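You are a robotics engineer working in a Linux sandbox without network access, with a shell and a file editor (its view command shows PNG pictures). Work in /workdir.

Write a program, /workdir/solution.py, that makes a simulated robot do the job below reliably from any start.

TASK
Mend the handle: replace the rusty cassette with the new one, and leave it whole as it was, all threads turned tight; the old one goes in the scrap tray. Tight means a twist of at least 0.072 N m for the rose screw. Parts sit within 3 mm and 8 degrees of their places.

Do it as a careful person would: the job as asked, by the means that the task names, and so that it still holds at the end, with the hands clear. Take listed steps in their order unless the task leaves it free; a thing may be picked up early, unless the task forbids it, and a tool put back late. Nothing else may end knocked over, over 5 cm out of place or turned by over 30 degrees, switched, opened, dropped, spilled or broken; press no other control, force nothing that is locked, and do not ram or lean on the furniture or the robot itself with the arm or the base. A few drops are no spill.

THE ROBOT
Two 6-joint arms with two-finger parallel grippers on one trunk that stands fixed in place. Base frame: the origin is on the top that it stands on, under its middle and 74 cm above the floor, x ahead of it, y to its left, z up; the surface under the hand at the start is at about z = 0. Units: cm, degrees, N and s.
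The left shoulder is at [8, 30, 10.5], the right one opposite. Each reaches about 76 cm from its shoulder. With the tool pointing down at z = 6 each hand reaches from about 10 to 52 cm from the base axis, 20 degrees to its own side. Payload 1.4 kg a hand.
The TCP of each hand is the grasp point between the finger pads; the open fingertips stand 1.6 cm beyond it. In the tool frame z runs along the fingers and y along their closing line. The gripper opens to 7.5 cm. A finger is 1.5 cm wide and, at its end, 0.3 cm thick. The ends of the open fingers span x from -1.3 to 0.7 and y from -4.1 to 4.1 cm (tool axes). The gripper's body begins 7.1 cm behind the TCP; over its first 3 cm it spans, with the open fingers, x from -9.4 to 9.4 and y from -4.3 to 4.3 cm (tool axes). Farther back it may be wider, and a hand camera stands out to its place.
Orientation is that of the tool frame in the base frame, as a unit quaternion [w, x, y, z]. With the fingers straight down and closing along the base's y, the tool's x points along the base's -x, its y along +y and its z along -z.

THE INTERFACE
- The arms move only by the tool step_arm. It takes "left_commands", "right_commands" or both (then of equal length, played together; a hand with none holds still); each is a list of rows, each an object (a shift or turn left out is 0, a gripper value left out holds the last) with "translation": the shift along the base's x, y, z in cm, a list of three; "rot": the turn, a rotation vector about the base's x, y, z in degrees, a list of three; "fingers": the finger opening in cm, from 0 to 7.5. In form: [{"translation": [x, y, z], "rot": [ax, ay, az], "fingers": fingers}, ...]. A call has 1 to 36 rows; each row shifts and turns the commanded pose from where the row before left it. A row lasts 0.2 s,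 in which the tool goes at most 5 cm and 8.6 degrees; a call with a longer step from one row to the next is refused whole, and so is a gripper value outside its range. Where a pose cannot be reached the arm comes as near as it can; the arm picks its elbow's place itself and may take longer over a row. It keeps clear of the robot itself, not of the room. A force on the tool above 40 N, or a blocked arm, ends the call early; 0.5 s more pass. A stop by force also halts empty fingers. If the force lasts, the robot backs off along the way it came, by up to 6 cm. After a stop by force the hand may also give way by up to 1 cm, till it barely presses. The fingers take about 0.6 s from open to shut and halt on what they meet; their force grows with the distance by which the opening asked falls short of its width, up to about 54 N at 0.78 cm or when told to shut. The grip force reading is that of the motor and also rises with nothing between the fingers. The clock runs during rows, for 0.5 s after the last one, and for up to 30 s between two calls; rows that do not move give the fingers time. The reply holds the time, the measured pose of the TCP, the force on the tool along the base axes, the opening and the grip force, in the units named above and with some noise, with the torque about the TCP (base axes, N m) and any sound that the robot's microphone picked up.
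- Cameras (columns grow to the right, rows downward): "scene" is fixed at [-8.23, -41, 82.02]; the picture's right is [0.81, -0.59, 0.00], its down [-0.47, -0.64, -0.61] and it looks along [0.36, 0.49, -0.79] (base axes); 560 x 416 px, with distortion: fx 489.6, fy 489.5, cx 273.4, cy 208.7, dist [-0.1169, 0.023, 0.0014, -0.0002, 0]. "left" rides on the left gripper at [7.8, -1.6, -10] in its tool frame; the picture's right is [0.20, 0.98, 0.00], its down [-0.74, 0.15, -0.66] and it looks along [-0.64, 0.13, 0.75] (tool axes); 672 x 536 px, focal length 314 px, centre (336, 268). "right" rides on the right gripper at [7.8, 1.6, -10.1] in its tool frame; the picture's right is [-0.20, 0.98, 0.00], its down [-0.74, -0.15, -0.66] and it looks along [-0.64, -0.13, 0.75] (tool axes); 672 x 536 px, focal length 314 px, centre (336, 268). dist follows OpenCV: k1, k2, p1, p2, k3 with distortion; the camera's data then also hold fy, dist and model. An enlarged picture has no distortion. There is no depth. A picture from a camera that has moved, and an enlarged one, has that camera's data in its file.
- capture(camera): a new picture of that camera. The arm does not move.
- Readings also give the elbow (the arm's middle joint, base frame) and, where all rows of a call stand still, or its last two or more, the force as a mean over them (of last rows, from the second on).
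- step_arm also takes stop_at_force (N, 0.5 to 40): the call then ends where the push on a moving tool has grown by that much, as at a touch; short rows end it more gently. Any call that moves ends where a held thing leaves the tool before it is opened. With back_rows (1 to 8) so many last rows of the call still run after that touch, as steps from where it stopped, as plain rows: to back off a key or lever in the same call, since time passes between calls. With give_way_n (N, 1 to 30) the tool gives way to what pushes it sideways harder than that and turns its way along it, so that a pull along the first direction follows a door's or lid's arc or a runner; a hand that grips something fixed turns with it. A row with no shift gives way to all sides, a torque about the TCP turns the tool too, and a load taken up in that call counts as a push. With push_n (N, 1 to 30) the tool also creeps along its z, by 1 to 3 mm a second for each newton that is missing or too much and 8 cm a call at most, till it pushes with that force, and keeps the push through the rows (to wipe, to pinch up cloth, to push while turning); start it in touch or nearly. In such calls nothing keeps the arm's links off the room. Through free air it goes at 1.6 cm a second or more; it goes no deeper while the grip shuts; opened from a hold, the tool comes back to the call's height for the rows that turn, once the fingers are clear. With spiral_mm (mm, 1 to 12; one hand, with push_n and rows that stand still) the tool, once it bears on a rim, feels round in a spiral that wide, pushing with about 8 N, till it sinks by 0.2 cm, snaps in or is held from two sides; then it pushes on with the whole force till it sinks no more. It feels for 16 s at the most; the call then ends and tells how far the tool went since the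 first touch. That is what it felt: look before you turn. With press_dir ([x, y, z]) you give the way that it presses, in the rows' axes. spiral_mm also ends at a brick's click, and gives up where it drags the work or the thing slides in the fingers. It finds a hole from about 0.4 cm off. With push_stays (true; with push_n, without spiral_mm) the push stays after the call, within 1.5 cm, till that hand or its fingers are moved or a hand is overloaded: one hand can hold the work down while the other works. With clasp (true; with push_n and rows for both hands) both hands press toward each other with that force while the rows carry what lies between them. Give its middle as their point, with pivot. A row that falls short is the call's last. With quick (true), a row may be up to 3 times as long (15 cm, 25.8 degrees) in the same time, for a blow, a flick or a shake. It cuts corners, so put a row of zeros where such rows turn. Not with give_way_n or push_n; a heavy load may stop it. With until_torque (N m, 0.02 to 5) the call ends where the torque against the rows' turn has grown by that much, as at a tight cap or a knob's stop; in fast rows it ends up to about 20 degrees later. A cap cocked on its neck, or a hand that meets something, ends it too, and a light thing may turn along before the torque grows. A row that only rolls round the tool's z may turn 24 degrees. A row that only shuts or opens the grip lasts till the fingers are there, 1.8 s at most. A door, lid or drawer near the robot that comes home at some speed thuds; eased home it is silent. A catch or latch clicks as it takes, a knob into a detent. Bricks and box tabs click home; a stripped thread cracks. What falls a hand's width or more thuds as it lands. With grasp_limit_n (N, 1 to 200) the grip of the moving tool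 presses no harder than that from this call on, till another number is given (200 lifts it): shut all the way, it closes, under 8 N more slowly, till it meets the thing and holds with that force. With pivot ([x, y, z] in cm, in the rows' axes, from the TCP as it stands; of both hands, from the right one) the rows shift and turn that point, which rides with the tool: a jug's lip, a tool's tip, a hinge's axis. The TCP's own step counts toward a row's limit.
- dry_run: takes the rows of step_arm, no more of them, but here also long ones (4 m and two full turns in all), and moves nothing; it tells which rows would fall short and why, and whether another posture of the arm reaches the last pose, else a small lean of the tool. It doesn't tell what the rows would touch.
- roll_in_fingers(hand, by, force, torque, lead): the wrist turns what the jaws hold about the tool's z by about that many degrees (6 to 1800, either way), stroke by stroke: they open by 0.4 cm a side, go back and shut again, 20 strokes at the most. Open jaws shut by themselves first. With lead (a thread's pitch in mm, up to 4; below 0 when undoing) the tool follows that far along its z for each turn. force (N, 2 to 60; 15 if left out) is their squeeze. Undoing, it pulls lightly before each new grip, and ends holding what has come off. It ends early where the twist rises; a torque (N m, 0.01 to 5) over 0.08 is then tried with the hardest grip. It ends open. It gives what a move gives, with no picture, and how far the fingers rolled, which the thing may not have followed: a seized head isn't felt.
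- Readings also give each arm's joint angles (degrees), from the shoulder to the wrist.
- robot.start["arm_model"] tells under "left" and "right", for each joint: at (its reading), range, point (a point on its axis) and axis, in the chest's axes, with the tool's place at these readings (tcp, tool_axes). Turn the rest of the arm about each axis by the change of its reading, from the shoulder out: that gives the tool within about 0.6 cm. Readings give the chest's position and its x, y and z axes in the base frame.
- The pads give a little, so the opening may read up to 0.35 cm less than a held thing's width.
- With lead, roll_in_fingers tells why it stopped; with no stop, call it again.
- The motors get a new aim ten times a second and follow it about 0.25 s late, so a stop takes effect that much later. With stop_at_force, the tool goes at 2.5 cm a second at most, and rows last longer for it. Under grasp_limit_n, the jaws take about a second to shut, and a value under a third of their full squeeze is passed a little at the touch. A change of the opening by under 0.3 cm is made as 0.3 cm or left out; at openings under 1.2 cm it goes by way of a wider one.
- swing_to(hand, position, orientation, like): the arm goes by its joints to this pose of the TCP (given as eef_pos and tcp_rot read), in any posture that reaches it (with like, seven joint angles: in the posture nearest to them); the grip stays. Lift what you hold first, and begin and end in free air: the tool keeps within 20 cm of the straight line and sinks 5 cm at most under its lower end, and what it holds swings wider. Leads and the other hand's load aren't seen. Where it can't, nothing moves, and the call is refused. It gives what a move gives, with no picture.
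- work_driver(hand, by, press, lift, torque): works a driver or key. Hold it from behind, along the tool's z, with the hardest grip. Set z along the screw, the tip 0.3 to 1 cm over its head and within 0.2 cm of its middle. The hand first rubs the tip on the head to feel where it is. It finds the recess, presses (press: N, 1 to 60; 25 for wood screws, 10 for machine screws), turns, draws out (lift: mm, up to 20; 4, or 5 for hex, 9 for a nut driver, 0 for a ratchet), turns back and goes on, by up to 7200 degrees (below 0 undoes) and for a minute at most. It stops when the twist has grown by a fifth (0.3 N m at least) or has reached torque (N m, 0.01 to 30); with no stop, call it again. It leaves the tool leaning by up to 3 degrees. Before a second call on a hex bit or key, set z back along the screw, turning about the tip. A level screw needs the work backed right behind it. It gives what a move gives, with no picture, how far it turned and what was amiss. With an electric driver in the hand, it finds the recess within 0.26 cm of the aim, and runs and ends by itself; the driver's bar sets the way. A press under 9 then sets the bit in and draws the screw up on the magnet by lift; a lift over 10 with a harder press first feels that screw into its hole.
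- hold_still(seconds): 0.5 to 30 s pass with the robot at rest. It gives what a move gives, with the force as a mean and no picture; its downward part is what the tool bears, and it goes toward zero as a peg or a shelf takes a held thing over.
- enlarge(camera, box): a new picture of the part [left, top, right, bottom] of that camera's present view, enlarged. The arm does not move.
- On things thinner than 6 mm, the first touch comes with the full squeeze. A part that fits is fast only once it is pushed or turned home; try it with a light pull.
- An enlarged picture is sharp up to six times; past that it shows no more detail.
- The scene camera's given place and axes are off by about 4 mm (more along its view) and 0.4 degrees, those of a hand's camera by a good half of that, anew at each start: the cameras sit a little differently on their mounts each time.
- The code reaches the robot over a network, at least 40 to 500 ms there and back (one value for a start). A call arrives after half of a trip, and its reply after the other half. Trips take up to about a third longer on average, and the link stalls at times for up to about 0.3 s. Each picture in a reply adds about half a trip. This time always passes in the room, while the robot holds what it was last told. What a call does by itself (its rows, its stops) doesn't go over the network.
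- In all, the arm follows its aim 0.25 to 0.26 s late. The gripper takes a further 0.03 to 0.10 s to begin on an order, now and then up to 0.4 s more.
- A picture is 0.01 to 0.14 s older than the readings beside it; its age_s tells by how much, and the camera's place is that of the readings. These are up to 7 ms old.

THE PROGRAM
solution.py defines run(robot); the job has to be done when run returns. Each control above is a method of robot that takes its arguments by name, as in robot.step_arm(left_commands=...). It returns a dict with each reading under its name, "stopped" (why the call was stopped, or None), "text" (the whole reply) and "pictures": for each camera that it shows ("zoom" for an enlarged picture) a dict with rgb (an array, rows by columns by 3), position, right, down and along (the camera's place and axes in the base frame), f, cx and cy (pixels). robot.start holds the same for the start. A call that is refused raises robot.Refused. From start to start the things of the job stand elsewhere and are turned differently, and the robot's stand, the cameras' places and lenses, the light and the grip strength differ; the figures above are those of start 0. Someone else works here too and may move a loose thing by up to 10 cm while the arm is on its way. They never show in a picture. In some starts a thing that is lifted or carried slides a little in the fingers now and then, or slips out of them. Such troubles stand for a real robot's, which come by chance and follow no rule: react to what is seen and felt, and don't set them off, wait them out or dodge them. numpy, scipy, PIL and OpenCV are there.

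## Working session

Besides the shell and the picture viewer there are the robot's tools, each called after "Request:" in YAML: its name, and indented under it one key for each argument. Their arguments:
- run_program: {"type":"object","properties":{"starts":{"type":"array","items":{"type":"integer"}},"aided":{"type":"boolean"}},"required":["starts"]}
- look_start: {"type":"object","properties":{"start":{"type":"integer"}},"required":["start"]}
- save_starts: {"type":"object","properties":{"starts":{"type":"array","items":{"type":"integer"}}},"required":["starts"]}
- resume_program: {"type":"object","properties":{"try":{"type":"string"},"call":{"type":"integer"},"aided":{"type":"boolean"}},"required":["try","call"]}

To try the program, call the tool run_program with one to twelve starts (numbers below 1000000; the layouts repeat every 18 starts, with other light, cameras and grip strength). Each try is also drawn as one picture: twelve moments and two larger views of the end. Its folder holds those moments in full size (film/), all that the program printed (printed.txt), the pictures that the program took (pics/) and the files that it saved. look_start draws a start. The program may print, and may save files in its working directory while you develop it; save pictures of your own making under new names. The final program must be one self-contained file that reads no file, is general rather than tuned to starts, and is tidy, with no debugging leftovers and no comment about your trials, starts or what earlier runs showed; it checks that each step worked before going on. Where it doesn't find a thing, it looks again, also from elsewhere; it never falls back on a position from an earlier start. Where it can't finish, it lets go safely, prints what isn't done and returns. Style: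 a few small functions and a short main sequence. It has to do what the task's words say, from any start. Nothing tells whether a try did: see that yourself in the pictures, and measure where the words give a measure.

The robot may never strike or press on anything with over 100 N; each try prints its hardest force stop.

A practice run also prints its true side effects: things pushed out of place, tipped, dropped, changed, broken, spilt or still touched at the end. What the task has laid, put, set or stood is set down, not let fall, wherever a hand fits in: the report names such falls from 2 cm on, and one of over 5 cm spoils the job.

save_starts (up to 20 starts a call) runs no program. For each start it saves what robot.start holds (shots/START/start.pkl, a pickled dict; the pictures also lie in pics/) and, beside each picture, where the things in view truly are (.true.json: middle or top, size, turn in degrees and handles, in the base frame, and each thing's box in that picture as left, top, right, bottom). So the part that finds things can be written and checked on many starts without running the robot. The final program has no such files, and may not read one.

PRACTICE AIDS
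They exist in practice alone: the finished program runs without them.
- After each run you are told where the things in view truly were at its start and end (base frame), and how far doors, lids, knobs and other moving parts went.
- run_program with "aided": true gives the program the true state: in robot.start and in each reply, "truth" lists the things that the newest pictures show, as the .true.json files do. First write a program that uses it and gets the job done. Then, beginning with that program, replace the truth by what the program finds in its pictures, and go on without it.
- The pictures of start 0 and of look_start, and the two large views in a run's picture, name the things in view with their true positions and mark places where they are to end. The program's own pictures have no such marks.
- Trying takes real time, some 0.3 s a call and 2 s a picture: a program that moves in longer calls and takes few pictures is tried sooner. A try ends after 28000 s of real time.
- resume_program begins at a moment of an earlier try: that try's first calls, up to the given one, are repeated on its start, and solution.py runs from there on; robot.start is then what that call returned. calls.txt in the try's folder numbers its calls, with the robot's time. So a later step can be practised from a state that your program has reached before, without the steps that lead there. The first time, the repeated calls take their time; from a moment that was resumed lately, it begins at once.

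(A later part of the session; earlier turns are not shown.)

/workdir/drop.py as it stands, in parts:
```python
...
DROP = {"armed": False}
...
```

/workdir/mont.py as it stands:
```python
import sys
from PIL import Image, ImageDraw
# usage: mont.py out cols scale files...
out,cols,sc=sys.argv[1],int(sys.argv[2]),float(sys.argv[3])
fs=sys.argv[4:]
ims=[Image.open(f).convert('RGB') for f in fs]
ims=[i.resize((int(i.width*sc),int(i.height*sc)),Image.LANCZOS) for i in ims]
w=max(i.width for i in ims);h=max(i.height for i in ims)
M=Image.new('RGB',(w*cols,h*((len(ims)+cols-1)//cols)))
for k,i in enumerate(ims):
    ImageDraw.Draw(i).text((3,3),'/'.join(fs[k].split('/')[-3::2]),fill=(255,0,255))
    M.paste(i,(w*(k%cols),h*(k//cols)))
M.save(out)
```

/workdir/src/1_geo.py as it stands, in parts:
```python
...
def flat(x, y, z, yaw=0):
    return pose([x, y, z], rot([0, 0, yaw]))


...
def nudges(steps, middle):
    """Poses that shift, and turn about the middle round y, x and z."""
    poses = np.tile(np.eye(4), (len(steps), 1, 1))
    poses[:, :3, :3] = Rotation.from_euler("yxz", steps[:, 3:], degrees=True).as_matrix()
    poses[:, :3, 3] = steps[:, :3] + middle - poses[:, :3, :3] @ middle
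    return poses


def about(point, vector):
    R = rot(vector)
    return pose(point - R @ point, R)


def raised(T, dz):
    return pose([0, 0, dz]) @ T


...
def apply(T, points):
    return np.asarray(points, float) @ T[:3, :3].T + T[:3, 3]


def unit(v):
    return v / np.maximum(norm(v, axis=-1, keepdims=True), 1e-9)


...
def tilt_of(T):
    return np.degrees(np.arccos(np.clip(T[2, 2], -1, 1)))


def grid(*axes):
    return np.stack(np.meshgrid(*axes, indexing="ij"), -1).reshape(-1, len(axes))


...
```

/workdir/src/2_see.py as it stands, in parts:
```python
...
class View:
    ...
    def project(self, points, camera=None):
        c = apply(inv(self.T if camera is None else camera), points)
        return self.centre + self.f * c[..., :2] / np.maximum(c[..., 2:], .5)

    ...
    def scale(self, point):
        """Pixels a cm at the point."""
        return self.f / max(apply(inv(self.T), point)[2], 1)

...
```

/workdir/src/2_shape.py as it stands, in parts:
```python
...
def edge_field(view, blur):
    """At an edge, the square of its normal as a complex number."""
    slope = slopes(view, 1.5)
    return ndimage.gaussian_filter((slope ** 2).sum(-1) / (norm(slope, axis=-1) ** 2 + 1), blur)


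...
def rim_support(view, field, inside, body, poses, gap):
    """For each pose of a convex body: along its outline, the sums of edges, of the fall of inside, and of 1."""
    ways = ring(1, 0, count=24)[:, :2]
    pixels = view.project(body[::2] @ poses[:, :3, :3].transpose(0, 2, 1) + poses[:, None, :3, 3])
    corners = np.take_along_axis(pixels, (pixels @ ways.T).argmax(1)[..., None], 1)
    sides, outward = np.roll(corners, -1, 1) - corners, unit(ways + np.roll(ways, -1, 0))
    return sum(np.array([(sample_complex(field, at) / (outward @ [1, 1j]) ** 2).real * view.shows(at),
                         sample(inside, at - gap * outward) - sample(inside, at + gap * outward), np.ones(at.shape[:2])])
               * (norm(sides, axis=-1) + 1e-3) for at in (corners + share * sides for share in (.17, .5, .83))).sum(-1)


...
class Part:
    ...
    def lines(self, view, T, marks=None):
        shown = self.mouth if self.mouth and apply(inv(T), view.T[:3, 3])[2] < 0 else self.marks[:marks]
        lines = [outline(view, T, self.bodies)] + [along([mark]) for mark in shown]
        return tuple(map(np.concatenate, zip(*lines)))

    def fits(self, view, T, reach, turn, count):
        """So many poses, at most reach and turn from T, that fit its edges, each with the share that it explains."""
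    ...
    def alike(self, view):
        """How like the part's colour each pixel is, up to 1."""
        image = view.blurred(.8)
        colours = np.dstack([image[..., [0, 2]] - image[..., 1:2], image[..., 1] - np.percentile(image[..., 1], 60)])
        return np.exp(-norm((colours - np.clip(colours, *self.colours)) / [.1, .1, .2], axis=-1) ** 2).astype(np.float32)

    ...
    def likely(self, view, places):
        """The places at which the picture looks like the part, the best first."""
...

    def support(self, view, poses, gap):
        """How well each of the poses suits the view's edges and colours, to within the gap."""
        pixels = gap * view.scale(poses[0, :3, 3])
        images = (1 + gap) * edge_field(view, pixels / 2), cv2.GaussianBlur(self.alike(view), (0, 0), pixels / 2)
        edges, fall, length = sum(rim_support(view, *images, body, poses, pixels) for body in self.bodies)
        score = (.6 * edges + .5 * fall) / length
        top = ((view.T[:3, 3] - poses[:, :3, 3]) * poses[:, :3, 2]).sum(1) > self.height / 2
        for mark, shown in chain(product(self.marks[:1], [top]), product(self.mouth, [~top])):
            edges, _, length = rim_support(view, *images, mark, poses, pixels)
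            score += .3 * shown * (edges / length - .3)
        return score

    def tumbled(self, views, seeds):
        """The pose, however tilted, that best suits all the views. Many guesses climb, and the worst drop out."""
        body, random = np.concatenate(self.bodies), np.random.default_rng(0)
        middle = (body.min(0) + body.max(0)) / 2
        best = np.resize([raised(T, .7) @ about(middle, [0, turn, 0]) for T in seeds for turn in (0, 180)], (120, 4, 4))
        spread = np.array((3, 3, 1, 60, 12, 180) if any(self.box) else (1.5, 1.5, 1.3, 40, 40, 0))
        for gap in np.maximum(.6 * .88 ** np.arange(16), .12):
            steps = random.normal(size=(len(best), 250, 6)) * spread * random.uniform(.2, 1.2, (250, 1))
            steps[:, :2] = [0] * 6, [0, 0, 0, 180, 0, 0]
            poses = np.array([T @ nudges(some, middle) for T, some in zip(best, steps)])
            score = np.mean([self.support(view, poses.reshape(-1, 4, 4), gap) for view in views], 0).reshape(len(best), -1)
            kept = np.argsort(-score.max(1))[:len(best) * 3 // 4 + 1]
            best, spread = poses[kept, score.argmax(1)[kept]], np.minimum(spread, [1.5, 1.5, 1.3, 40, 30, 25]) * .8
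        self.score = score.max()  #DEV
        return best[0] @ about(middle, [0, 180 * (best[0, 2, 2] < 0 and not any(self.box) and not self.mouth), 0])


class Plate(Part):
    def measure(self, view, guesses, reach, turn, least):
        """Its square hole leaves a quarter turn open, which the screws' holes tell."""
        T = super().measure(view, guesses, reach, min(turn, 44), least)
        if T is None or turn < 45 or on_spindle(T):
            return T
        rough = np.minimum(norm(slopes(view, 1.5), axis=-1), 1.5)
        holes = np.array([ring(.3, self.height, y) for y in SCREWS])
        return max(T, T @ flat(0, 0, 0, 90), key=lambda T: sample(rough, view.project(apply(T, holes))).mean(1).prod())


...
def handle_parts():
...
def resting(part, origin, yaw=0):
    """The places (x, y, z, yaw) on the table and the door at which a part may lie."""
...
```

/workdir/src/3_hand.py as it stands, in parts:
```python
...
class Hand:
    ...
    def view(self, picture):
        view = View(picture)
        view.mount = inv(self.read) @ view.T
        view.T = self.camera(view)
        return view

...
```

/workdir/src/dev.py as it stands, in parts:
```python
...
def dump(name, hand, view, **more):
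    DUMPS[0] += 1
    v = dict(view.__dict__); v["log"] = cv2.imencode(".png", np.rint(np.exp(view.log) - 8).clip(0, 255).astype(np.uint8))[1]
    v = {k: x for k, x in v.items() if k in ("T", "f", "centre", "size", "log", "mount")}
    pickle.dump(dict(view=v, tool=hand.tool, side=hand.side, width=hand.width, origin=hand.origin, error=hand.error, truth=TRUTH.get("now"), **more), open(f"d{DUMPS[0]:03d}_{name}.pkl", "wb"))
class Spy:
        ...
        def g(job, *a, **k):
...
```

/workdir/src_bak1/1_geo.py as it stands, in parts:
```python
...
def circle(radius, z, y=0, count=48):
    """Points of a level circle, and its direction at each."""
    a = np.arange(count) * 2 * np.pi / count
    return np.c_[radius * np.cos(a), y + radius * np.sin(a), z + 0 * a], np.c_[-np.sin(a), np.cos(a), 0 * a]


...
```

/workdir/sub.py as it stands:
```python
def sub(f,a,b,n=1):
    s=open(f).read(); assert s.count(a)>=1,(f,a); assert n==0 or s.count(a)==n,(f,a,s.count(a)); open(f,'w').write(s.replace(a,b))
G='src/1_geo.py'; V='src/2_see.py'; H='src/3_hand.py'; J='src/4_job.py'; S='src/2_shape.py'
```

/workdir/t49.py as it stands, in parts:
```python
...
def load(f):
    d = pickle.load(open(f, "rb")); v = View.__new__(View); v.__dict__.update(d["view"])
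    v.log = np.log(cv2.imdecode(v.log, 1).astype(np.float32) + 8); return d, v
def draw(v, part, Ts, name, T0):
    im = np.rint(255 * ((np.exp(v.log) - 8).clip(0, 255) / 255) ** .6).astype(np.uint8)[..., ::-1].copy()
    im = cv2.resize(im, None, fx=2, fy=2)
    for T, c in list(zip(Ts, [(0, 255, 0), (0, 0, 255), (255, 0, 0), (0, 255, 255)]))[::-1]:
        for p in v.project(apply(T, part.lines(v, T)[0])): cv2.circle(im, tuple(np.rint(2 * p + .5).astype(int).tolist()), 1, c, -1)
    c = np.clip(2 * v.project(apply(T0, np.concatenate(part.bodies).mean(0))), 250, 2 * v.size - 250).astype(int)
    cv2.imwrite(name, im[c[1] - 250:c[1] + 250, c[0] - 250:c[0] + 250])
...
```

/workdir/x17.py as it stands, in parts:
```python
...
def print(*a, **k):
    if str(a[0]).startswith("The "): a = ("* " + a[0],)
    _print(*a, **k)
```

```bash
cd /workdir && cat > dl.sh <<'EOF'
for d in "$@"; do echo "-- $d"; grep -hE "^DROP|^DONE|^\* The|^PLAN|^ROUND" runs/$d/log.txt | grep -v purpose | sed -E "s/ call [0-9]+//; s/\('(cover|lever)', //; s/(lean -?[0-9]+) .*/\1/; s/\* The [a-z]+: /!/; s/DROP ([a-z]+) at \[[^]]*\]/DROP \1/; s/PLAN [a-z]+ (.)[a-z]+ yaw/P\1/; s/ROUND [a-z]+/R/; s/ +/ /g" | cut -c1-${W:-64} | uniq | head -${N:-48} | tr '\n' '|'; echo; done
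EOF
bash dl.sh 119_start{0,1,3,4,5,7}
```

```text
-- 119_start0
Pr 90 lean 0|DONE lever|Pr 54 lean 0|DROP cover [(-14.6, 15.5, 1.3), 180)]|R [-14.6 15.5 1.1] 176 0.5 [([-14.6, 15.5, 1.3], 180)]|R [-14.6 15.5 1.5] 172 0.86 [([-14.6, 15.5, 1.3], 180)]|R [-14.6 15.5 1.2] 176 0.64 [([-14.6, 15.5, 1.3], 180)]|Pl -124 lean 135|!it is not where it was.|R [-0.1 11.1 6.1] 91 0.99 [([-0.1, 11.2, 6.2], 90)]|Pl 31 lean 45|DONE cover|Pr 60 lean 0|DROP cover [(0.1, 10.8, 4.8), 0)]|Pr 29 lean 0|DONE cover|Pr 90 lean 0|DROP lever [(-4.0, 2.8, 4.4), 15)]|R [-4. 2.7 4.9] 13 0.67 [([-4.0, 2.8, 4.4], 15)]|!no hand can take it where it has to go.|R [-3.9 2.8 4.7] 12 0.61 [([-4.0, 2.8, 4.4], 15)]|!no hand can take it where it has to go.|R [-3.9 2.7 4.8] 12 0.61 [([-4.0, 2.8, 4.4], 15)]|!no hand can take it where it has to go.|R [-3.9 2.7 4.8] 12 0.61 [([-4.0, 2.8, 4.4], 15)]|!no hand can take it where it has to go.|R [-3.9 2.7 4.7] 12 0.6 [([-4.0, 2.8, 4.4], 15)]|!no hand can take it where it has to go.|R [-3.9 2.7 4.7] 12 0.61 [([-4.0, 2.8, 4.4], 15)]|!no hand can take it where it has to go.|R [-3.9 2.8 4.7] 12 0.62 [([-4.0, 2.8, 4.4], 15)]|!no hand can take it where it has to go.|R [-4. 2.7 4.8] 12 0.61 [([-4.0, 2.8, 4.4], 15)]|!no hand can take it where it has to go.|R [-3.9 2.8 4.7] 12 0.61 [([-4.0, 2.8, 4.4], 15)]|!no hand can take it where it has to go.|R [-3.9 2.8 4.7] 12 0.6 [([-4.0, 2.8, 4.4], 15)]|!no hand can take it where it has to go.|R [-4. 2.7 4.8] 12 0.61 [([-4.0, 2.8, 4.4], 15)]|!no hand can take it where it has to go.|R [-4. 2.7 4.8] 12 0.61 [([-4.0, 2.8, 4.4], 15)]|
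-- 119_start1
Pr 90 lean 0|DONE lever|Pr 54 lean 0|DROP cover [(0.0, 0.0, 4.9), 0)]|Pr 54 lean 0|DONE cover|Pr 54 lean 0|DROP cover [(-3.6, 6.9, 4.8), 0)]|R [-3.6 6.9 4.7] 3 1.11 [([-3.6, 6.9, 4.8], 0)]|Pr 60 lean 0|DONE cover|Pr 90 lean 0|DROP lever [(-5.5, -3.3, 2.8), 0)]|Pr 89 lean 0|!something is in the way down.|Pr 90 lean 0|DONE lever|Pr -270 lean 0|DROP lever [(-5.5, 1.9, 4.4), 15)]|R [-5.5 1.9 4.7] 12 0.72 [([-5.5, 1.9, 4.4], 15)]|Pr 85 lean 0|DONE lever|Pr 54 lean 0|DROP cover [(-4.0, 6.5, 4.8), 0)]|Pl -54 lean 0|DONE cover|Pr 54 lean 0|DROP cover [(-4.0, 7.3, 4.8), 0)]|Pr 54 lean 0|DONE cover|Pr -270 lean 0|DROP lever [(-8.9, -5.9, 1.0), 91)]|R [-8.8 -6.6 1.1] 53 0.41 [([-8.9, -5.9, 1.0], 91)]|R [-9.1 -6.1 -0.3] 53 0.41 [([-8.9, -5.9, 1.0], 91)]|R [-1.4 -7.2 3.2] 151 0.34 [([-8.9, -5.9, 1.0], 91)]|R [8.4 8.5 3.3] 127 0.26 [([-8.9, -5.9, 1.0], 91)]|R [-9.3 -7.2 0.8] 31 0.51 [([-8.9, -5.9, 1.0], 91)]|R [-9.2 20.4 0.8] 109 0.28 [([-8.9, -5.9, 1.0], 91)]|R [ 7.5 2.1 -1.3] 169 0.25 [([-8.9, -5.9, 1.0], 91)]|R [8.5 6.5 2. ] 108 0.39 [([-8.9, -5.9, 1.0], 91)]|R [-8.6 -7.3 1.6] 93 0.31 [([-8.9, -5.9, 1.0], 91)]|R [-9.2 -6.7 0.5] 42 0.38 [([-8.9, -5.9, 1.0], 91)]|R [14.4 23.9 0.3] 93 0.34 [([-8.9, -5.9, 1.0], 91)]|R [ 19. -17. 0.] 119 0.32 [([-8.9, -5.9, 1.0], 91)]|R [-11.5 19.5 0.3] 60 0.35 [([-8.9, -5.9, 1.0], 91)]|R [19.4 13.1 1.7] 53 0.35 [([-8.9, -5.9, 1.0], 91)]|R [ 12.8 -46.5 1. ] 134 0.2 [([-8.9, -5.9, 1.0], 91)]|R [-17.2 -33.4 5.2] 117 0.19 [([-8.9, -5.9, 1.0], 91)]|
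-- 119_start3
Pr 90 lean 0|DONE lever|Pr 54 lean 0|DROP cover [(-1.1, -0.5, 6.3), 41)]|R [-1. -0.5 6.2] 39 1.2 [([-1.1, -0.5, 6.3], 41)]|Pr 47 lean 28|DONE cover|Pr 78 lean 0|DROP cover [(-2.4, 4.3, 5.7), 20)]|R [-2.3 4.2 5.4] 160 1.12 [([-2.4, 4.3, 5.7], 20)]|R [-2.3 4.2 5.5] 160 1.14 [([-2.4, 4.3, 5.7], 20)]|R [-2.3 4.2 5.4] 160 1.06 [([-2.4, 4.3, 5.7], 20)]|R [-2.4 4.2 5.7] 23 0.8 [([-2.4, 4.3, 5.7], 20)]|Pr 57 lean 0|DONE cover|Pr 90 lean 0|!the right hand was stopped on its way.|Pr 90 lean 0|DROP lever [(-3.0, 2.5, 4.5), 91)]|R [-3.1 2.5 4.8] 88 0.68 [([-3.0, 2.5, 4.5], 91)]|!no hand can take it where it has to go.|R [-3.3 2.5 5.2] 88 0.69 [([-3.0, 2.5, 4.5], 91)]|R [-2.2 5. 3.8] 61 0.57 [([-3.0, 2.5, 4.5], 91)]|R [-3.1 2.5 4.6] 89 0.65 [([-3.0, 2.5, 4.5], 91)]|!no hand can take it where it has to go.|R [-3.3 2.5 5.3] 88 0.7 [([-3.0, 2.5, 4.5], 91)]|R [-3.1 2.5 4.6] 85 0.56 [([-3.0, 2.5, 4.5], 91)]|!no hand can take it where it has to go.|R [-3.3 2.5 5.3] 88 0.68 [([-3.0, 2.5, 4.5], 91)]|R [-2.2 5. 3.8] 61 0.56 [([-3.0, 2.5, 4.5], 91)]|R [-3.1 2.5 4.6] 90 0.64 [([-3.0, 2.5, 4.5], 91)]|!no hand can take it where it has to go.|R [-3.3 2.5 5.3] 88 0.69 [([-3.0, 2.5, 4.5], 91)]|R [-2.2 5. 3.8] 61 0.56 [([-3.0, 2.5, 4.5], 91)]|R [-3. 2.5 4.6] 90 0.64 [([-3.0, 2.5, 4.5], 91)]|!no hand can take it where it has to go.|R [-3.3 2.5 5.3] 88 0.69 [([-3.0, 2.5, 4.5], 91)]|R [-2.2 5. 3.8] 60 0.55 [([-3.0, 2.5, 4.5], 91)]|R [-3.1 2.5 4.7] 88 0.63 [([-3.0, 2.5, 4.5], 91)]|!no hand can take it where it has to go.|R [-3.3 2.5 5.3] 89 0.69 [([-3.0, 2.5, 4.5], 91)]|R [-2.2 5.1 3.8] 62 0.56 [([-3.0, 2.5, 4.5], 91)]|R [-3.3 2.7 3.9] 59 0.57 [([-3.0, 2.5, 4.5], 91)]|!no hand can take it where it has to go.|R [-3.3 2.5 5.3] 88 0.69 [([-3.0, 2.5, 4.5], 91)]|R [-3.1 2.6 4.6] 86 0.56 [([-3.0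, 2.5, 4.5], 91)]|!no hand can take it where it has to go.|R [-3.3 2.5 5.3] 89 0.69 [([-3.0, 2.5, 4.5], 91)]|
-- 119_start4
Pr 90 lean 0|DONE lever|Pr 54 lean 0|DROP cover [(-4.6, 4.7, 4.8), 0)]|Pl -54 lean 0|DONE cover|Pr 54 lean 0|DROP cover [(-3.7, 6.7, 4.8), 0)]|Pr 53 lean 0|DONE cover|Pr 89 lean 0|DROP lever [(5.6, 1.0, 4.5), 92)]|R [5.7 0.9 4.1] 83 0.66 [([5.6, 1.0, 4.5], 92)]|R [6.2 0.9 4.9] 76 0.61 [([5.6, 1.0, 4.5], 92)]|R [5.7 1. 3.9] 77 0.58 [([5.6, 1.0, 4.5], 92)]|R [7.5 2.5 3.7] 45 0.55 [([5.6, 1.0, 4.5], 92)]|R [7. 0.7 2.7] 76 0.38 [([5.6, 1.0, 4.5], 92)]|R [7.6 3.2 5.4] 124 0.47 [([5.6, 1.0, 4.5], 92)]|R [6. 1.1 4.4] 95 0.41 [([5.6, 1.0, 4.5], 92)]|Pr 7 lean 90|!it is not where it was.|R [5.9 1.1 3.5] 81 0.7 [([5.6, 1.0, 4.5], 92)]|R [5.8 1. 5. ] 97 0.61 [([5.6, 1.0, 4.5], 92)]|Pr 7 lean 90|!it is not where it was.|R [ 5.7 -3.1 2.8] 3 0.65 [([5.5, -3.0, 2.8], 0)]|Pr -264 lean 0|DONE lever|Pr 89 lean 0|DROP lever [(3.6, 8.2, 4.4), 15)]|R [3.8 8.2 4.5] 14 0.54 [([3.6, 8.2, 4.4], 15)]|R [3.8 8.2 4.6] 14 0.55 [([3.6, 8.2, 4.4], 15)]|Pr -250 lean 14|DONE lever|Pr 54 lean 0|DROP cover [(-3.4, 4.2, 5.6), 20)]|R [-3.3 4.2 5.4] 161 0.98 [([-3.4, 4.2, 5.6], 20)]|R [-3.3 4.2 5.3] 161 1.03 [([-3.4, 4.2, 5.6], 20)]|R [-3.3 4.2 5.4] 161 0.94 [([-3.4, 4.2, 5.6], 20)]|R [-3.2 4.2 5.4] 20 1.02 [([-3.4, 4.2, 5.6], 20)]|Pl -52 lean 0|DONE cover|Pr 54 lean 0|DROP cover [(0.0, 0.1, 7.3), 16)]|R [0.2 0.1 7.1] 16 0.96 [([0.0, 0.1, 7.3], 16)]|Pl 36 lean 0|DONE cover|Pr 88 lean 0|
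-- 119_start5
Pr 90 lean 0|DONE lever|Pr 54 lean 0|DROP cover [(0.0, 0.0, 4.9), 0)]|Pr 54 lean 0|DONE cover|Pr 54 lean 0|DROP cover [(-0.6, 3.6, 5.8), 23)]|R [-0.6 3.5 5.5] 156 1.02 [([-0.6, 3.6, 5.8], 23)]|R [-0.6 3.5 5.5] 157 1.04 [([-0.6, 3.6, 5.8], 23)]|R [-0.5 3.6 5.6] 25 0.94 [([-0.6, 3.6, 5.8], 23)]|Pr 59 lean 14|DONE cover|Pr -270 lean 0|DROP lever [(-4.8, 8.8, 2.8), 0)]|R [-4.9 8.8 3. ] 3 0.46 [([-4.8, 8.8, 2.8], 0)]|!no hand can take it where it has to go.|R [-4.8 8.8 3.1] 2 0.75 [([-4.8, 8.8, 2.8], 0)]|!no hand can take it where it has to go.|R [-4.8 8.8 3. ] 2 0.75 [([-4.8, 8.8, 2.8], 0)]|!no hand can take it where it has to go.|R [-4.8 8.8 3. ] 2 0.75 [([-4.8, 8.8, 2.8], 0)]|!no hand can take it where it has to go.|R [-4.8 8.8 3. ] 2 0.76 [([-4.8, 8.8, 2.8], 0)]|!no hand can take it where it has to go.|R [-4.8 8.8 3. ] 2 0.76 [([-4.8, 8.8, 2.8], 0)]|!no hand can take it where it has to go.|R [-4.8 8.8 3. ] 2 0.75 [([-4.8, 8.8, 2.8], 0)]|!no hand can take it where it has to go.|R [-4.8 8.8 3. ] 2 0.75 [([-4.8, 8.8, 2.8], 0)]|!no hand can take it where it has to go.|R [-4.8 8.8 3. ] 2 0.74 [([-4.8, 8.8, 2.8], 0)]|!no hand can take it where it has to go.|R [-4.8 8.8 3. ] 2 0.76 [([-4.8, 8.8, 2.8], 0)]|
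-- 119_start7
Pr 90 lean 0|DONE lever|Pr 54 lean 0|DROP cover [(-3.2, 7.2, 4.8), 0)]|Pr 54 lean 0|DONE cover|Pr 54 lean 0|DROP cover [(0.0, 0.0, 4.9), 0)]|Pr 54 lean 0|DONE cover|Pr 90 lean 0|DROP lever [(-3.1, 0.3, 4.5), 91)]|R [-3.1 0.2 4.8] 97 0.73 [([-3.1, 0.3, 4.5], 91)]|!no hand can take it where it has to go.|R [-3.1 0.2 4.8] 86 0.72 [([-3.1, 0.3, 4.5], 91)]|R [-3. 0.3 4.6] 97 0.67 [([-3.1, 0.3, 4.5], 91)]|!no hand can take it where it has to go.|R [-3.2 0.2 4.9] 86 0.71 [([-3.1, 0.3, 4.5], 91)]|R [15.6 30.5 1.5] 20 0.28 [([-3.1, 0.3, 4.5], 91)]|R [-3. 0.2 4.6] 98 0.73 [([-3.1, 0.3, 4.5], 91)]|!no hand can take it where it has to go.|R [-3.1 0.2 4.8] 86 0.71 [([-3.1, 0.3, 4.5], 91)]|R [-3. 0.2 4.7] 94 0.66 [([-3.1, 0.3, 4.5], 91)]|R [-3.1 0.2 5. ] 98 0.75 [([-3.1, 0.3, 4.5], 91)]|R [19.8 0.1 0.9] 46 0.35 [([-3.1, 0.3, 4.5], 91)]|R [ 8.8 24.9 -0.4] 41 0.46 [([-3.1, 0.3, 4.5], 91)]|R [ 19.1 -18.2 1.8] 31 0.35 [([-3.1, 0.3, 4.5], 91)]|R [-4. -0.2 5.1] 163 0.42 [([-3.1, 0.3, 4.5], 91)]|R [8.3 7.8 3. ] 115 0.37 [([-3.1, 0.3, 4.5], 91)]|R [ 22.8 -19.2 1.7] 132 0.31 [([-3.1, 0.3, 4.5], 91)]|R [-5. 2.8 4.9] 137 0.35 [([-3.1, 0.3, 4.5], 91)]|R [ 14.3 -14.2 4.2] 27 0.3 [([-3.1, 0.3, 4.5], 91)]|R [21.4 10.3 1.3] 144 0.33 [([-3.1, 0.3, 4.5], 91)]|R [ 18.1 -20.7 4.3] 148 0.23 [([-3.1, 0.3, 4.5], 91)]|R [18.2 28.1 1.1] 126 0.37 [([-3.1, 0.3, 4.5], 91)]|R [ 15.3 -20.1 6. ] 43 0.24 [([-3.1, 0.3, 4.5], 91)]|R [-11. 26.6 3.1] 119 0.34 [([-3.1, 0.3, 4.5], 91)]|R [-10.2 -48.7 1.4] 22 0.19 [([-3.1, 0.3, 4.5], 91)]|R [ 7.1 33. -0.5] 56 0.45 [([-3.1, 0.3, 4.5], 91)]|R [17.6 33.2 1. ] 50 0.3 [([-3.1, 0.3, 4.5], 91)]|R [ 6.7 32.4 -0.2] 45 0.37 [([-3.1, 0.3, 4.5], 91)]|
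```

```bash
cd /workdir && cat > t58.py <<'EOF'
# confirm zooms after walk_round: shares of the fits
from t49 import *
parts = {p.name: p for p in handle_parts()}
def rounds(run):
    fs = sorted(glob.glob(f"runs/{run}/d*_*.pkl"), key=lambda f: int(re.search(r"/d(\d+)", f)[1]))
    for i in range(2, len(fs) - 1):
        if "wide" in fs[i] and "wide" in fs[i - 1] and "locate" in fs[i + 1]:
            j = i - 2
            while "wide" not in fs[j]: j -= 1
            yield [fs[j], fs[i - 1], fs[i]], fs[i + 1]
if __name__ == "__main__":
  n = 0
  for arg in sys.argv[1:]:
    run, ks = arg.split(":")
    R = list(rounds(run))
    for k in map(int, ks.split(",")):
        z, v = load(R[k][1]); part = parts[z["part"]]
        F = list(part.fits(v, z["T"], .6, 90, 3))
        print(n, run, k, part.name, round(tilt_of(z["T"])), [(round(tilt_of(T)), round(s, 2), (T - z["T"])[:3, 3].round(1).tolist()) for T, s in F])
        im = np.rint(255 * ((np.exp(v.log) - 8).clip(0, 255) / 255) ** .6).astype(np.uint8)[..., ::-1].copy()
        for T, c in ((z["T"], (0, 0, 255)), (F[0][0], (0, 255, 0))):
            for p in v.project(apply(T, part.lines(v, T)[0])): cv2.circle(im, tuple(np.rint(p).astype(int).tolist()), 1, c, -1)
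        cv2.imwrite(f"tmp/z{n}.png", im); n += 1
EOF
python3 t58.py 119_start1:2,3 119_start4:0,1,2 119_start7:1,2 119_start3:1 119_start0:0 && python3 mont.py tmp/m.png 3 0.6 tmp/z{0..8}.png
```

```text
0 119_start1 2 lever 53 [(53, np.float64(0.36), [0.3, 0.2, 0.4]), (53, np.float64(0.33), [0.5, 0.1, 0.4]), (53, np.float64(0.3), [0.1, 0.0, 0.1])]
1 119_start1 3 lever 53 [(54, np.float64(0.42), [0.0, -0.1, -0.1]), (53, np.float64(0.31), [-0.2, -0.3, -0.5]), (54, np.float64(0.22), [0.0, 0.1, 0.1])]
2 119_start4 0 lever 83 [(83, np.float64(0.4), [-0.0, -0.1, 0.3]), (83, np.float64(0.47), [-0.1, -0.2, 0.5]), (83, np.float64(0.35), [0.0, 0.0, 0.0])]
3 119_start4 1 lever 76 [(76, np.float64(0.41), [-0.0, -0.4, 0.4]), (76, np.float64(0.4), [-0.0, -0.6, 0.6]), (76, np.float64(0.37), [-0.0, -0.3, 0.2])]
4 119_start4 2 lever 77 [(77, np.float64(0.27), [-0.0, -0.2, 0.2]), (77, np.float64(0.24), [-0.1, -0.3, 0.5]), (77, np.float64(0.26), [0.0, -0.1, 0.0])]
5 119_start7 1 lever 86 [(86, np.float64(0.41), [-0.0, 0.1, -0.3]), (86, np.float64(0.38), [-0.0, 0.0, -0.1]), (86, np.float64(0.4), [-0.1, 0.3, -0.6])]
6 119_start7 2 lever 97 [(97, np.float64(0.6), [0.1, 0.3, -0.3]), (97, np.float64(0.61), [0.1, 0.4, -0.6]), (97, np.float64(0.54), [0.0, 0.1, -0.1])]
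7 119_start3 1 cover 160 [(160, np.float64(0.48), [-0.0, 0.0, 0.1]), (161, np.float64(0.24), [-0.1, 0.3, -0.1]), (160, np.float64(0.17), [-0.1, -0.2, 0.1])]
8 119_start0 0 cover 176 [(177, np.float64(0.46), [-0.0, 0.1, 0.1]), (176, np.float64(0.3), [-0.0, -0.1, -0.0]), (177, np.float64(0.31), [0.1, 0.2, 0.0])]
```

View /workdir/tmp/m.png

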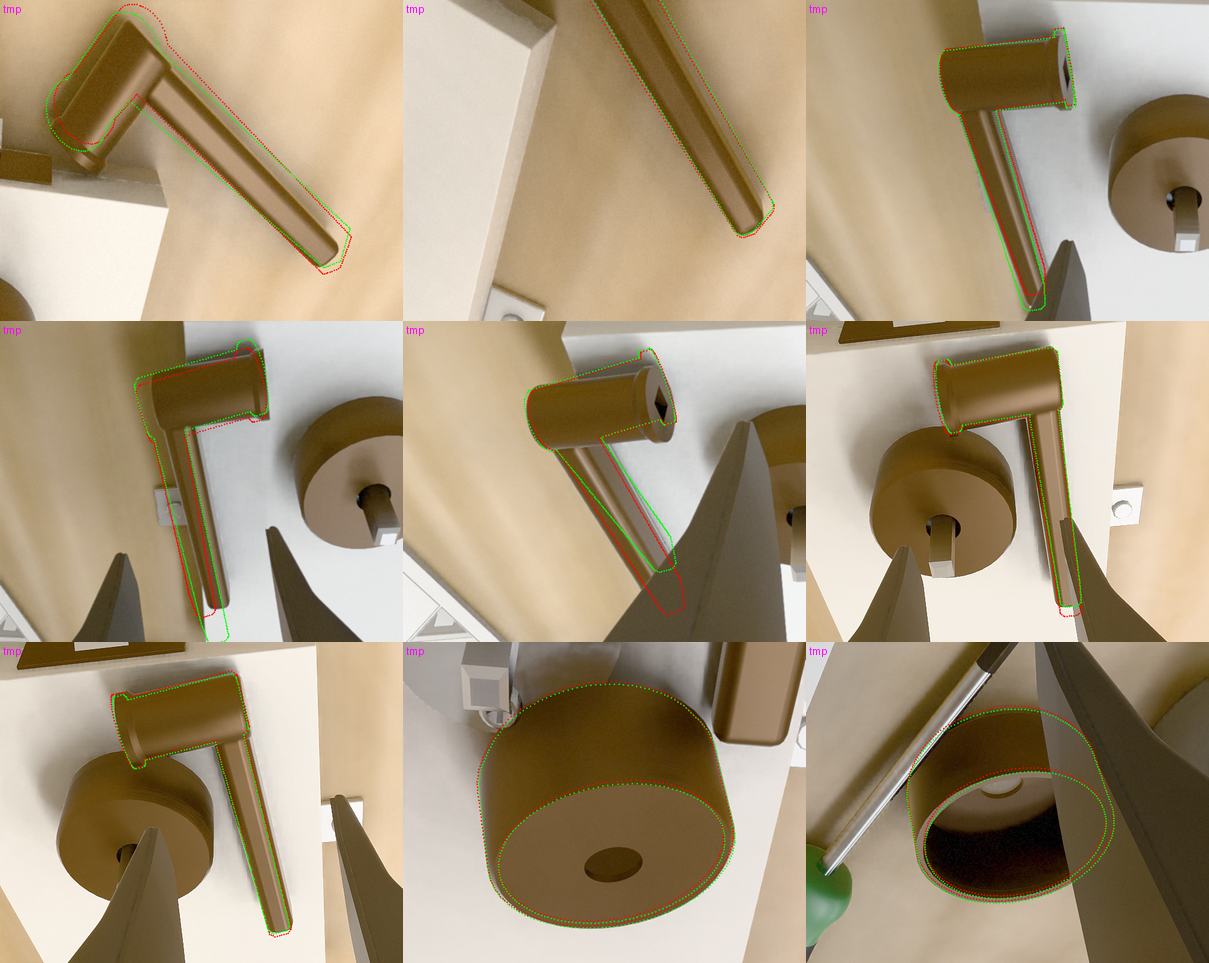

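```bash
cd /workdir && cat > t59.py <<'EOF'
# tumbled search on the triples of bench runs (and the older plate groups)
from t58 import *
import os
from multiprocessing import Pool
FULL = {"plate": "rose plate", "cover": "rose cover", "lever": "door lever", "new cassette": "new cassette", "rusty cassette": "rusty cassette"}
def cases():
    if os.path.exists("tmp/cases.pkl") and not os.environ.get("NEW"): return pickle.load(open("tmp/cases.pkl", "rb"))
    out = []
    for run in sorted(glob.glob("runs/119_start*") + glob.glob("runs/1[2-9]?_start*")):
        if not os.path.exists(run + "/start.pkl"): continue
        st = pickle.load(open(run + "/start.pkl", "rb")).get("truth")
        if not st: continue
        S = np.array([t for t in st if t["name"] == "rose cover"][0]["centre"]) * [1, 1, 0]; seen = {}
        for ws, z in rounds(run[5:]):
            d = pickle.load(open(ws[-1], "rb"))
            tr = [t for t in d["truth"] or [] if t["name"] == FULL[d["part"]] and "centre" in t]
            if not tr: continue
            c = np.array(tr[0]["centre"]) - S; key = (d["part"], *np.round(c))
            seen[key] = seen.get(key, 0) + 1
            if seen[key] <= 2 and norm(d["tool"][:2, 3] - c[:2]) < 11: out.append((ws, c, tr[0]["tilt"]))
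    G = {}
    for f in sorted(glob.glob("ds/*.pkl")):
        d = pickle.load(open(f, "rb")); G.setdefault((d["src"].split("/")[1], d["part"], *np.round(d["c"])), []).append((f, d["c"], d["tilt"]))
    out += [([f for f, *_ in g], g[0][1], g[0][2]) for g in G.values() if len(g) > 1 and g[0][0][3:6] not in ("056", "058")]
    pickle.dump(out, open("tmp/cases.pkl", "wb")); return out
def one(a):
    n, (ws, c, tilt) = a
    D = [load(f) for f in ws]; d = D[0][0]; views = [v for _, v in D]; part = parts[d["part"]]
    body = np.concatenate(part.bodies); mid = (body.min(0) + body.max(0)) / 2
    G = [T for v in views for T in part.likely(v, resting(part, d["origin"]))]
    G += [flat(*(c[:2] + np.random.default_rng(n).normal(0, 2, 2) + p), 3.5) for p in grid([-3, 0, 3], [-3, 0, 3])]
    t = time.time(); T = part.tumbled(views, G); t = time.time() - t
    tt = (lambda a: min(a, 180 - a)) if part.name == "plate" else (lambda a: a)
    good = norm(apply(T, mid) - c) < .65 and abs(tt(tilt_of(T)) - tt(tilt)) < 9
    for k, v in enumerate(views): draw(v, part, [T], f"tmp/h{n}_{k}.png", T)
    return good, f"{n} {part.name[0]} {tilt} {'*' * int(good)}{tilt_of(T):.0f} {norm(apply(T, mid) - c):.1f} {part.score:.2f}", t
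if __name__ == "__main__":
    C = [a for a in enumerate(cases()) if not sys.argv[1:] or str(a[0]) in sys.argv[1:] or pickle.load(open(a[1][0][0], "rb"))["part"] in sys.argv[1:]]
    R = Pool(2).map(one, C, 1)
    print(sum(r[0] for r in R), "of", len(R), round(np.mean([r[2] for r in R])), "s"); print(" | ".join(r[1] for r in R if not r[0] or os.environ.get("ALL")))
EOF
python3 - <<'EOF'
from sub import *
s = open(S).read()
a, b = s.index("    def support"), s.index("class Plate")
s = s[:a] + '''    def support(self, view, poses, gap):
        """How well each of the poses suits the view's edges and colours, to within the gap."""
        pixels = gap * view.scale(poses[0, :3, 3])
        images = (1 + gap) * edge_field(view, pixels / 2), cv2.GaussianBlur(self.alike(view), (0, 0), pixels / 2)
        edges, fall, length = sum(rim_support(view, *images, body, poses, pixels) for body in self.bodies)
        score = (.6 * edges + .5 * fall) / length
        for mark in self.marks[:1]:
            edges, _, length = rim_support(view, *images, mark, poses, pixels)
            score += .3 * (edges / length - .3) * (((view.T[:3, 3] - poses[:, :3, 3]) * poses[:, :3, 2]).sum(1) > 0)
        return score

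    def tumbled(self, views, seeds):
        """The pose, however tilted, that best suits all the views.

        Many guesses climb at once, each by steps like its best ones before, and the worst drop out."""
        body, random = np.concatenate(self.bodies), np.random.default_rng(0)
        middle = (body.min(0) + body.max(0)) / 2
        best = np.resize([raised(T, .5) @ about(middle, [0, roll, 0]) for T in seeds
                          for roll in range(0, 360, 90 if any(self.box) else 180)], (100, 4, 4))
        steps = random.normal(size=(100, 250, 6)) * ((1.5, 1.5, 1.5, 15, 15, 15) if any(self.box) else (1.3, 1.3, 1.3, 35, 35, 0))
        for gap in np.maximum(.6 * .88 ** np.arange(16), .12):
            steps[:, :2] = [0] * 6, [0, 0, 0, 180, 0, 0]
            poses = np.array([T @ nudges(some, middle) for T, some in zip(best, steps)])
            score = np.mean([self.support(view, poses.reshape(-1, 4, 4), gap) for view in views], 0).reshape(len(best), -1)
            kept = np.argsort(-score.max(1))[:len(best) * 3 // 4 + 1]
            good = steps[kept[:, None], 2 + np.argsort(-score[kept, 2:])[:, :16]]
            best, steps = poses[kept, score[kept].argmax(1)], random.normal(size=(len(kept), 250, 16)) @ (good - good[:, :1]) / 4
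        self.score = score.max()  #DEV
        return best[0]


''' + s[b:]
open(S, "w").write(s)
EOF
export OMP_NUM_THREADS=1 OPENBLAS_NUM_THREADS=1; time NEW=1 ALL=1 python3 t59.py
```

```text
31 of 41 11 s
0 c 90 *92 0.2 0.88 | 1 l 15 *12 0.5 0.67 | 2 l 15 *12 0.3 0.61 | 3 c 0 *3 0.1 1.11 | 4 l 15 *12 0.3 0.72 | 5 l 91 102 1.2 0.44 | 6 l 91 55 1.1 0.41 | 7 c 41 *39 0.1 1.20 | 8 c 20 *20 0.2 1.14 | 9 c 20 *21 0.1 1.16 | 10 l 91 *88 0.4 0.68 | 11 l 91 *90 0.6 0.69 | 12 l 92 *86 0.5 0.66 | 13 l 92 106 0.5 0.61 | 14 l 0 *3 0.2 0.65 | 15 l 15 *15 0.2 0.55 | 16 c 20 *20 0.1 1.00 | 17 c 20 *20 0.2 1.01 | 18 c 16 *17 0.3 0.96 | 19 l 15 *13 0.2 0.69 | 20 c 23 *25 0.2 1.06 | 21 c 23 *24 0.1 1.07 | 22 l 0 *2 0.3 0.76 | 23 l 91 *97 0.2 0.73 | 24 l 91 *86 0.4 0.72 | 25 c 23 *25 0.0 1.01 | 26 c 39 *39 0.3 1.17 | 27 l 91 68 0.5 0.61 | 28 l 15 *13 0.2 0.72 | 29 c 39 *37 0.2 1.11 | 30 c 164 *163 0.1 0.74 | 31 l 179 *178 0.2 0.65 | 32 p 15 154 0.2 0.42 | 33 p 120 116 1.3 0.75 | 34 p 26 59 6.2 0.64 | 35 p 0 *3 0.1 0.66 | 36 p 12 21 0.9 0.58 | 37 p 15 *24 0.5 0.56 | 38 p 60 *124 0.4 0.47 | 39 p 13 22 0.2 0.71 | 40 p 50 53 4.8 0.65
real	3m52.888s
user	6m30.802s
sys	0m58.900s
```

```bash
cd /workdir && export OMP_NUM_THREADS=1 OPENBLAS_NUM_THREADS=1; cp src/2_shape.py tmp/s0.py; python3 - <<'EOF'
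from sub import *
sub(S, "for mark in self.marks[:1]:\n            edges", "for mark in self.marks[:2]:\n            edges")
sub(S, "pixels = view.project(body[::2] @", "pixels = view.project(body[::1 + (len(body) > 30)] @")
sub(S, "(1.3, 1.3, 1.3, 35, 35, 0)", "(1.3, 1.3, 1.3, 35, 35, 35)")
EOF
ALL=1 python3 t59.py plate; python3 - <<'EOF'
from sub import *
sub(S, "* (norm(sides, axis=-1) + 1e-3) for", "* (np.minimum(norm(sides, axis=-1), view.f / (1 if len(body) < 30 else 15)) + 1e-3) for")
EOF
ALL=1 python3 t59.py plate;  python3 mont.py tmp/m.png 4 0.6 tmp/h{32_0,32_1,34_0,34_1,36_0,36_1,39_0,39_1,5_0,5_1,5_2,13_1}.png
```

```text
5 of 9 11 s
32 p 15 154 0.2 0.42 | 33 p 120 116 1.2 0.94 | 34 p 26 59 7.3 0.81 | 35 p 0 *2 0.1 0.82 | 36 p 12 *10 0.2 0.68 | 37 p 15 *14 0.0 0.74 | 38 p 60 *125 0.5 0.54 | 39 p 13 *14 0.0 0.82 | 40 p 50 53 6.0 0.88
6 of 9 11 s
32 p 15 *22 0.1 0.49 | 33 p 120 116 1.3 0.85 | 34 p 26 59 7.1 0.80 | 35 p 0 *2 0.1 0.82 | 36 p 12 *11 0.2 0.68 | 37 p 15 *14 0.0 0.73 | 38 p 60 *126 0.4 0.52 | 39 p 13 *14 0.0 0.82 | 40 p 50 53 5.9 0.82
```

View /workdir/tmp/m.png

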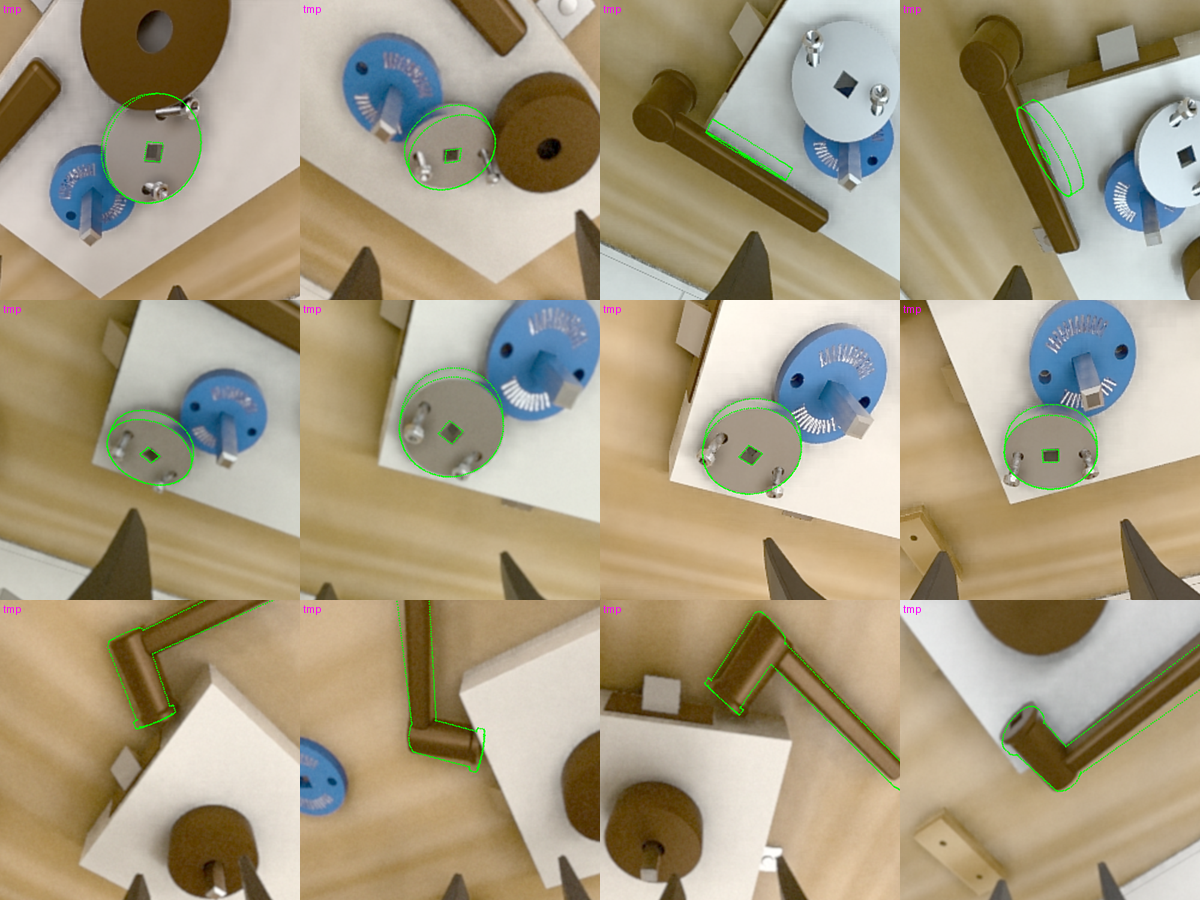

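```bash
cd /workdir && export OMP_NUM_THREADS=1 OPENBLAS_NUM_THREADS=1; python3 - <<'EOF'
from sub import *
sub(S, "* (np.minimum(norm(sides, axis=-1), view.f / (1 if len(body) < 30 else 15)) + 1e-3) for", "* (norm(sides, axis=-1) + 1e-3) for")
sub(S, '''        score = (.6 * edges + .5 * fall) / length
''', '''        score = (.6 * edges + .5 * fall) / length
        facing = np.maximum((unit(view.T[:3, 3] - poses[:, :3, 3]) * poses[:, :3, 2]).sum(1), 0)
''')
sub(S, "score += .3 * (edges / length - .3) * (((view.T[:3, 3] - poses[:, :3, 3]) * poses[:, :3, 2]).sum(1) > 0)", "score += .5 * facing * (edges / length - .2)")
EOF
ALL=1 python3 t59.py plate cover
```

```text
21 of 23 10 s
0 c 90 *89 0.2 0.85 | 3 c 0 *2 0.1 1.24 | 7 c 41 *38 0.1 1.34 | 8 c 20 *20 0.2 1.24 | 9 c 20 *21 0.1 1.26 | 16 c 20 *20 0.1 1.10 | 17 c 20 *20 0.2 1.08 | 18 c 16 *16 0.3 1.04 | 20 c 23 *24 0.2 1.11 | 21 c 23 *24 0.2 1.14 | 25 c 23 *25 0.0 1.06 | 26 c 39 *39 0.3 1.19 | 29 c 39 *38 0.1 1.21 | 30 c 164 *165 0.2 0.74 | 32 p 15 *15 0.1 0.74 | 33 p 120 116 0.7 0.62 | 34 p 26 15 0.2 0.85 | 35 p 0 *2 0.1 1.00 | 36 p 12 *11 0.2 0.84 | 37 p 15 *14 0.0 0.86 | 38 p 60 *55 0.4 0.48 | 39 p 13 *13 0.0 0.99 | 40 p 50 *45 0.1 1.04
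```

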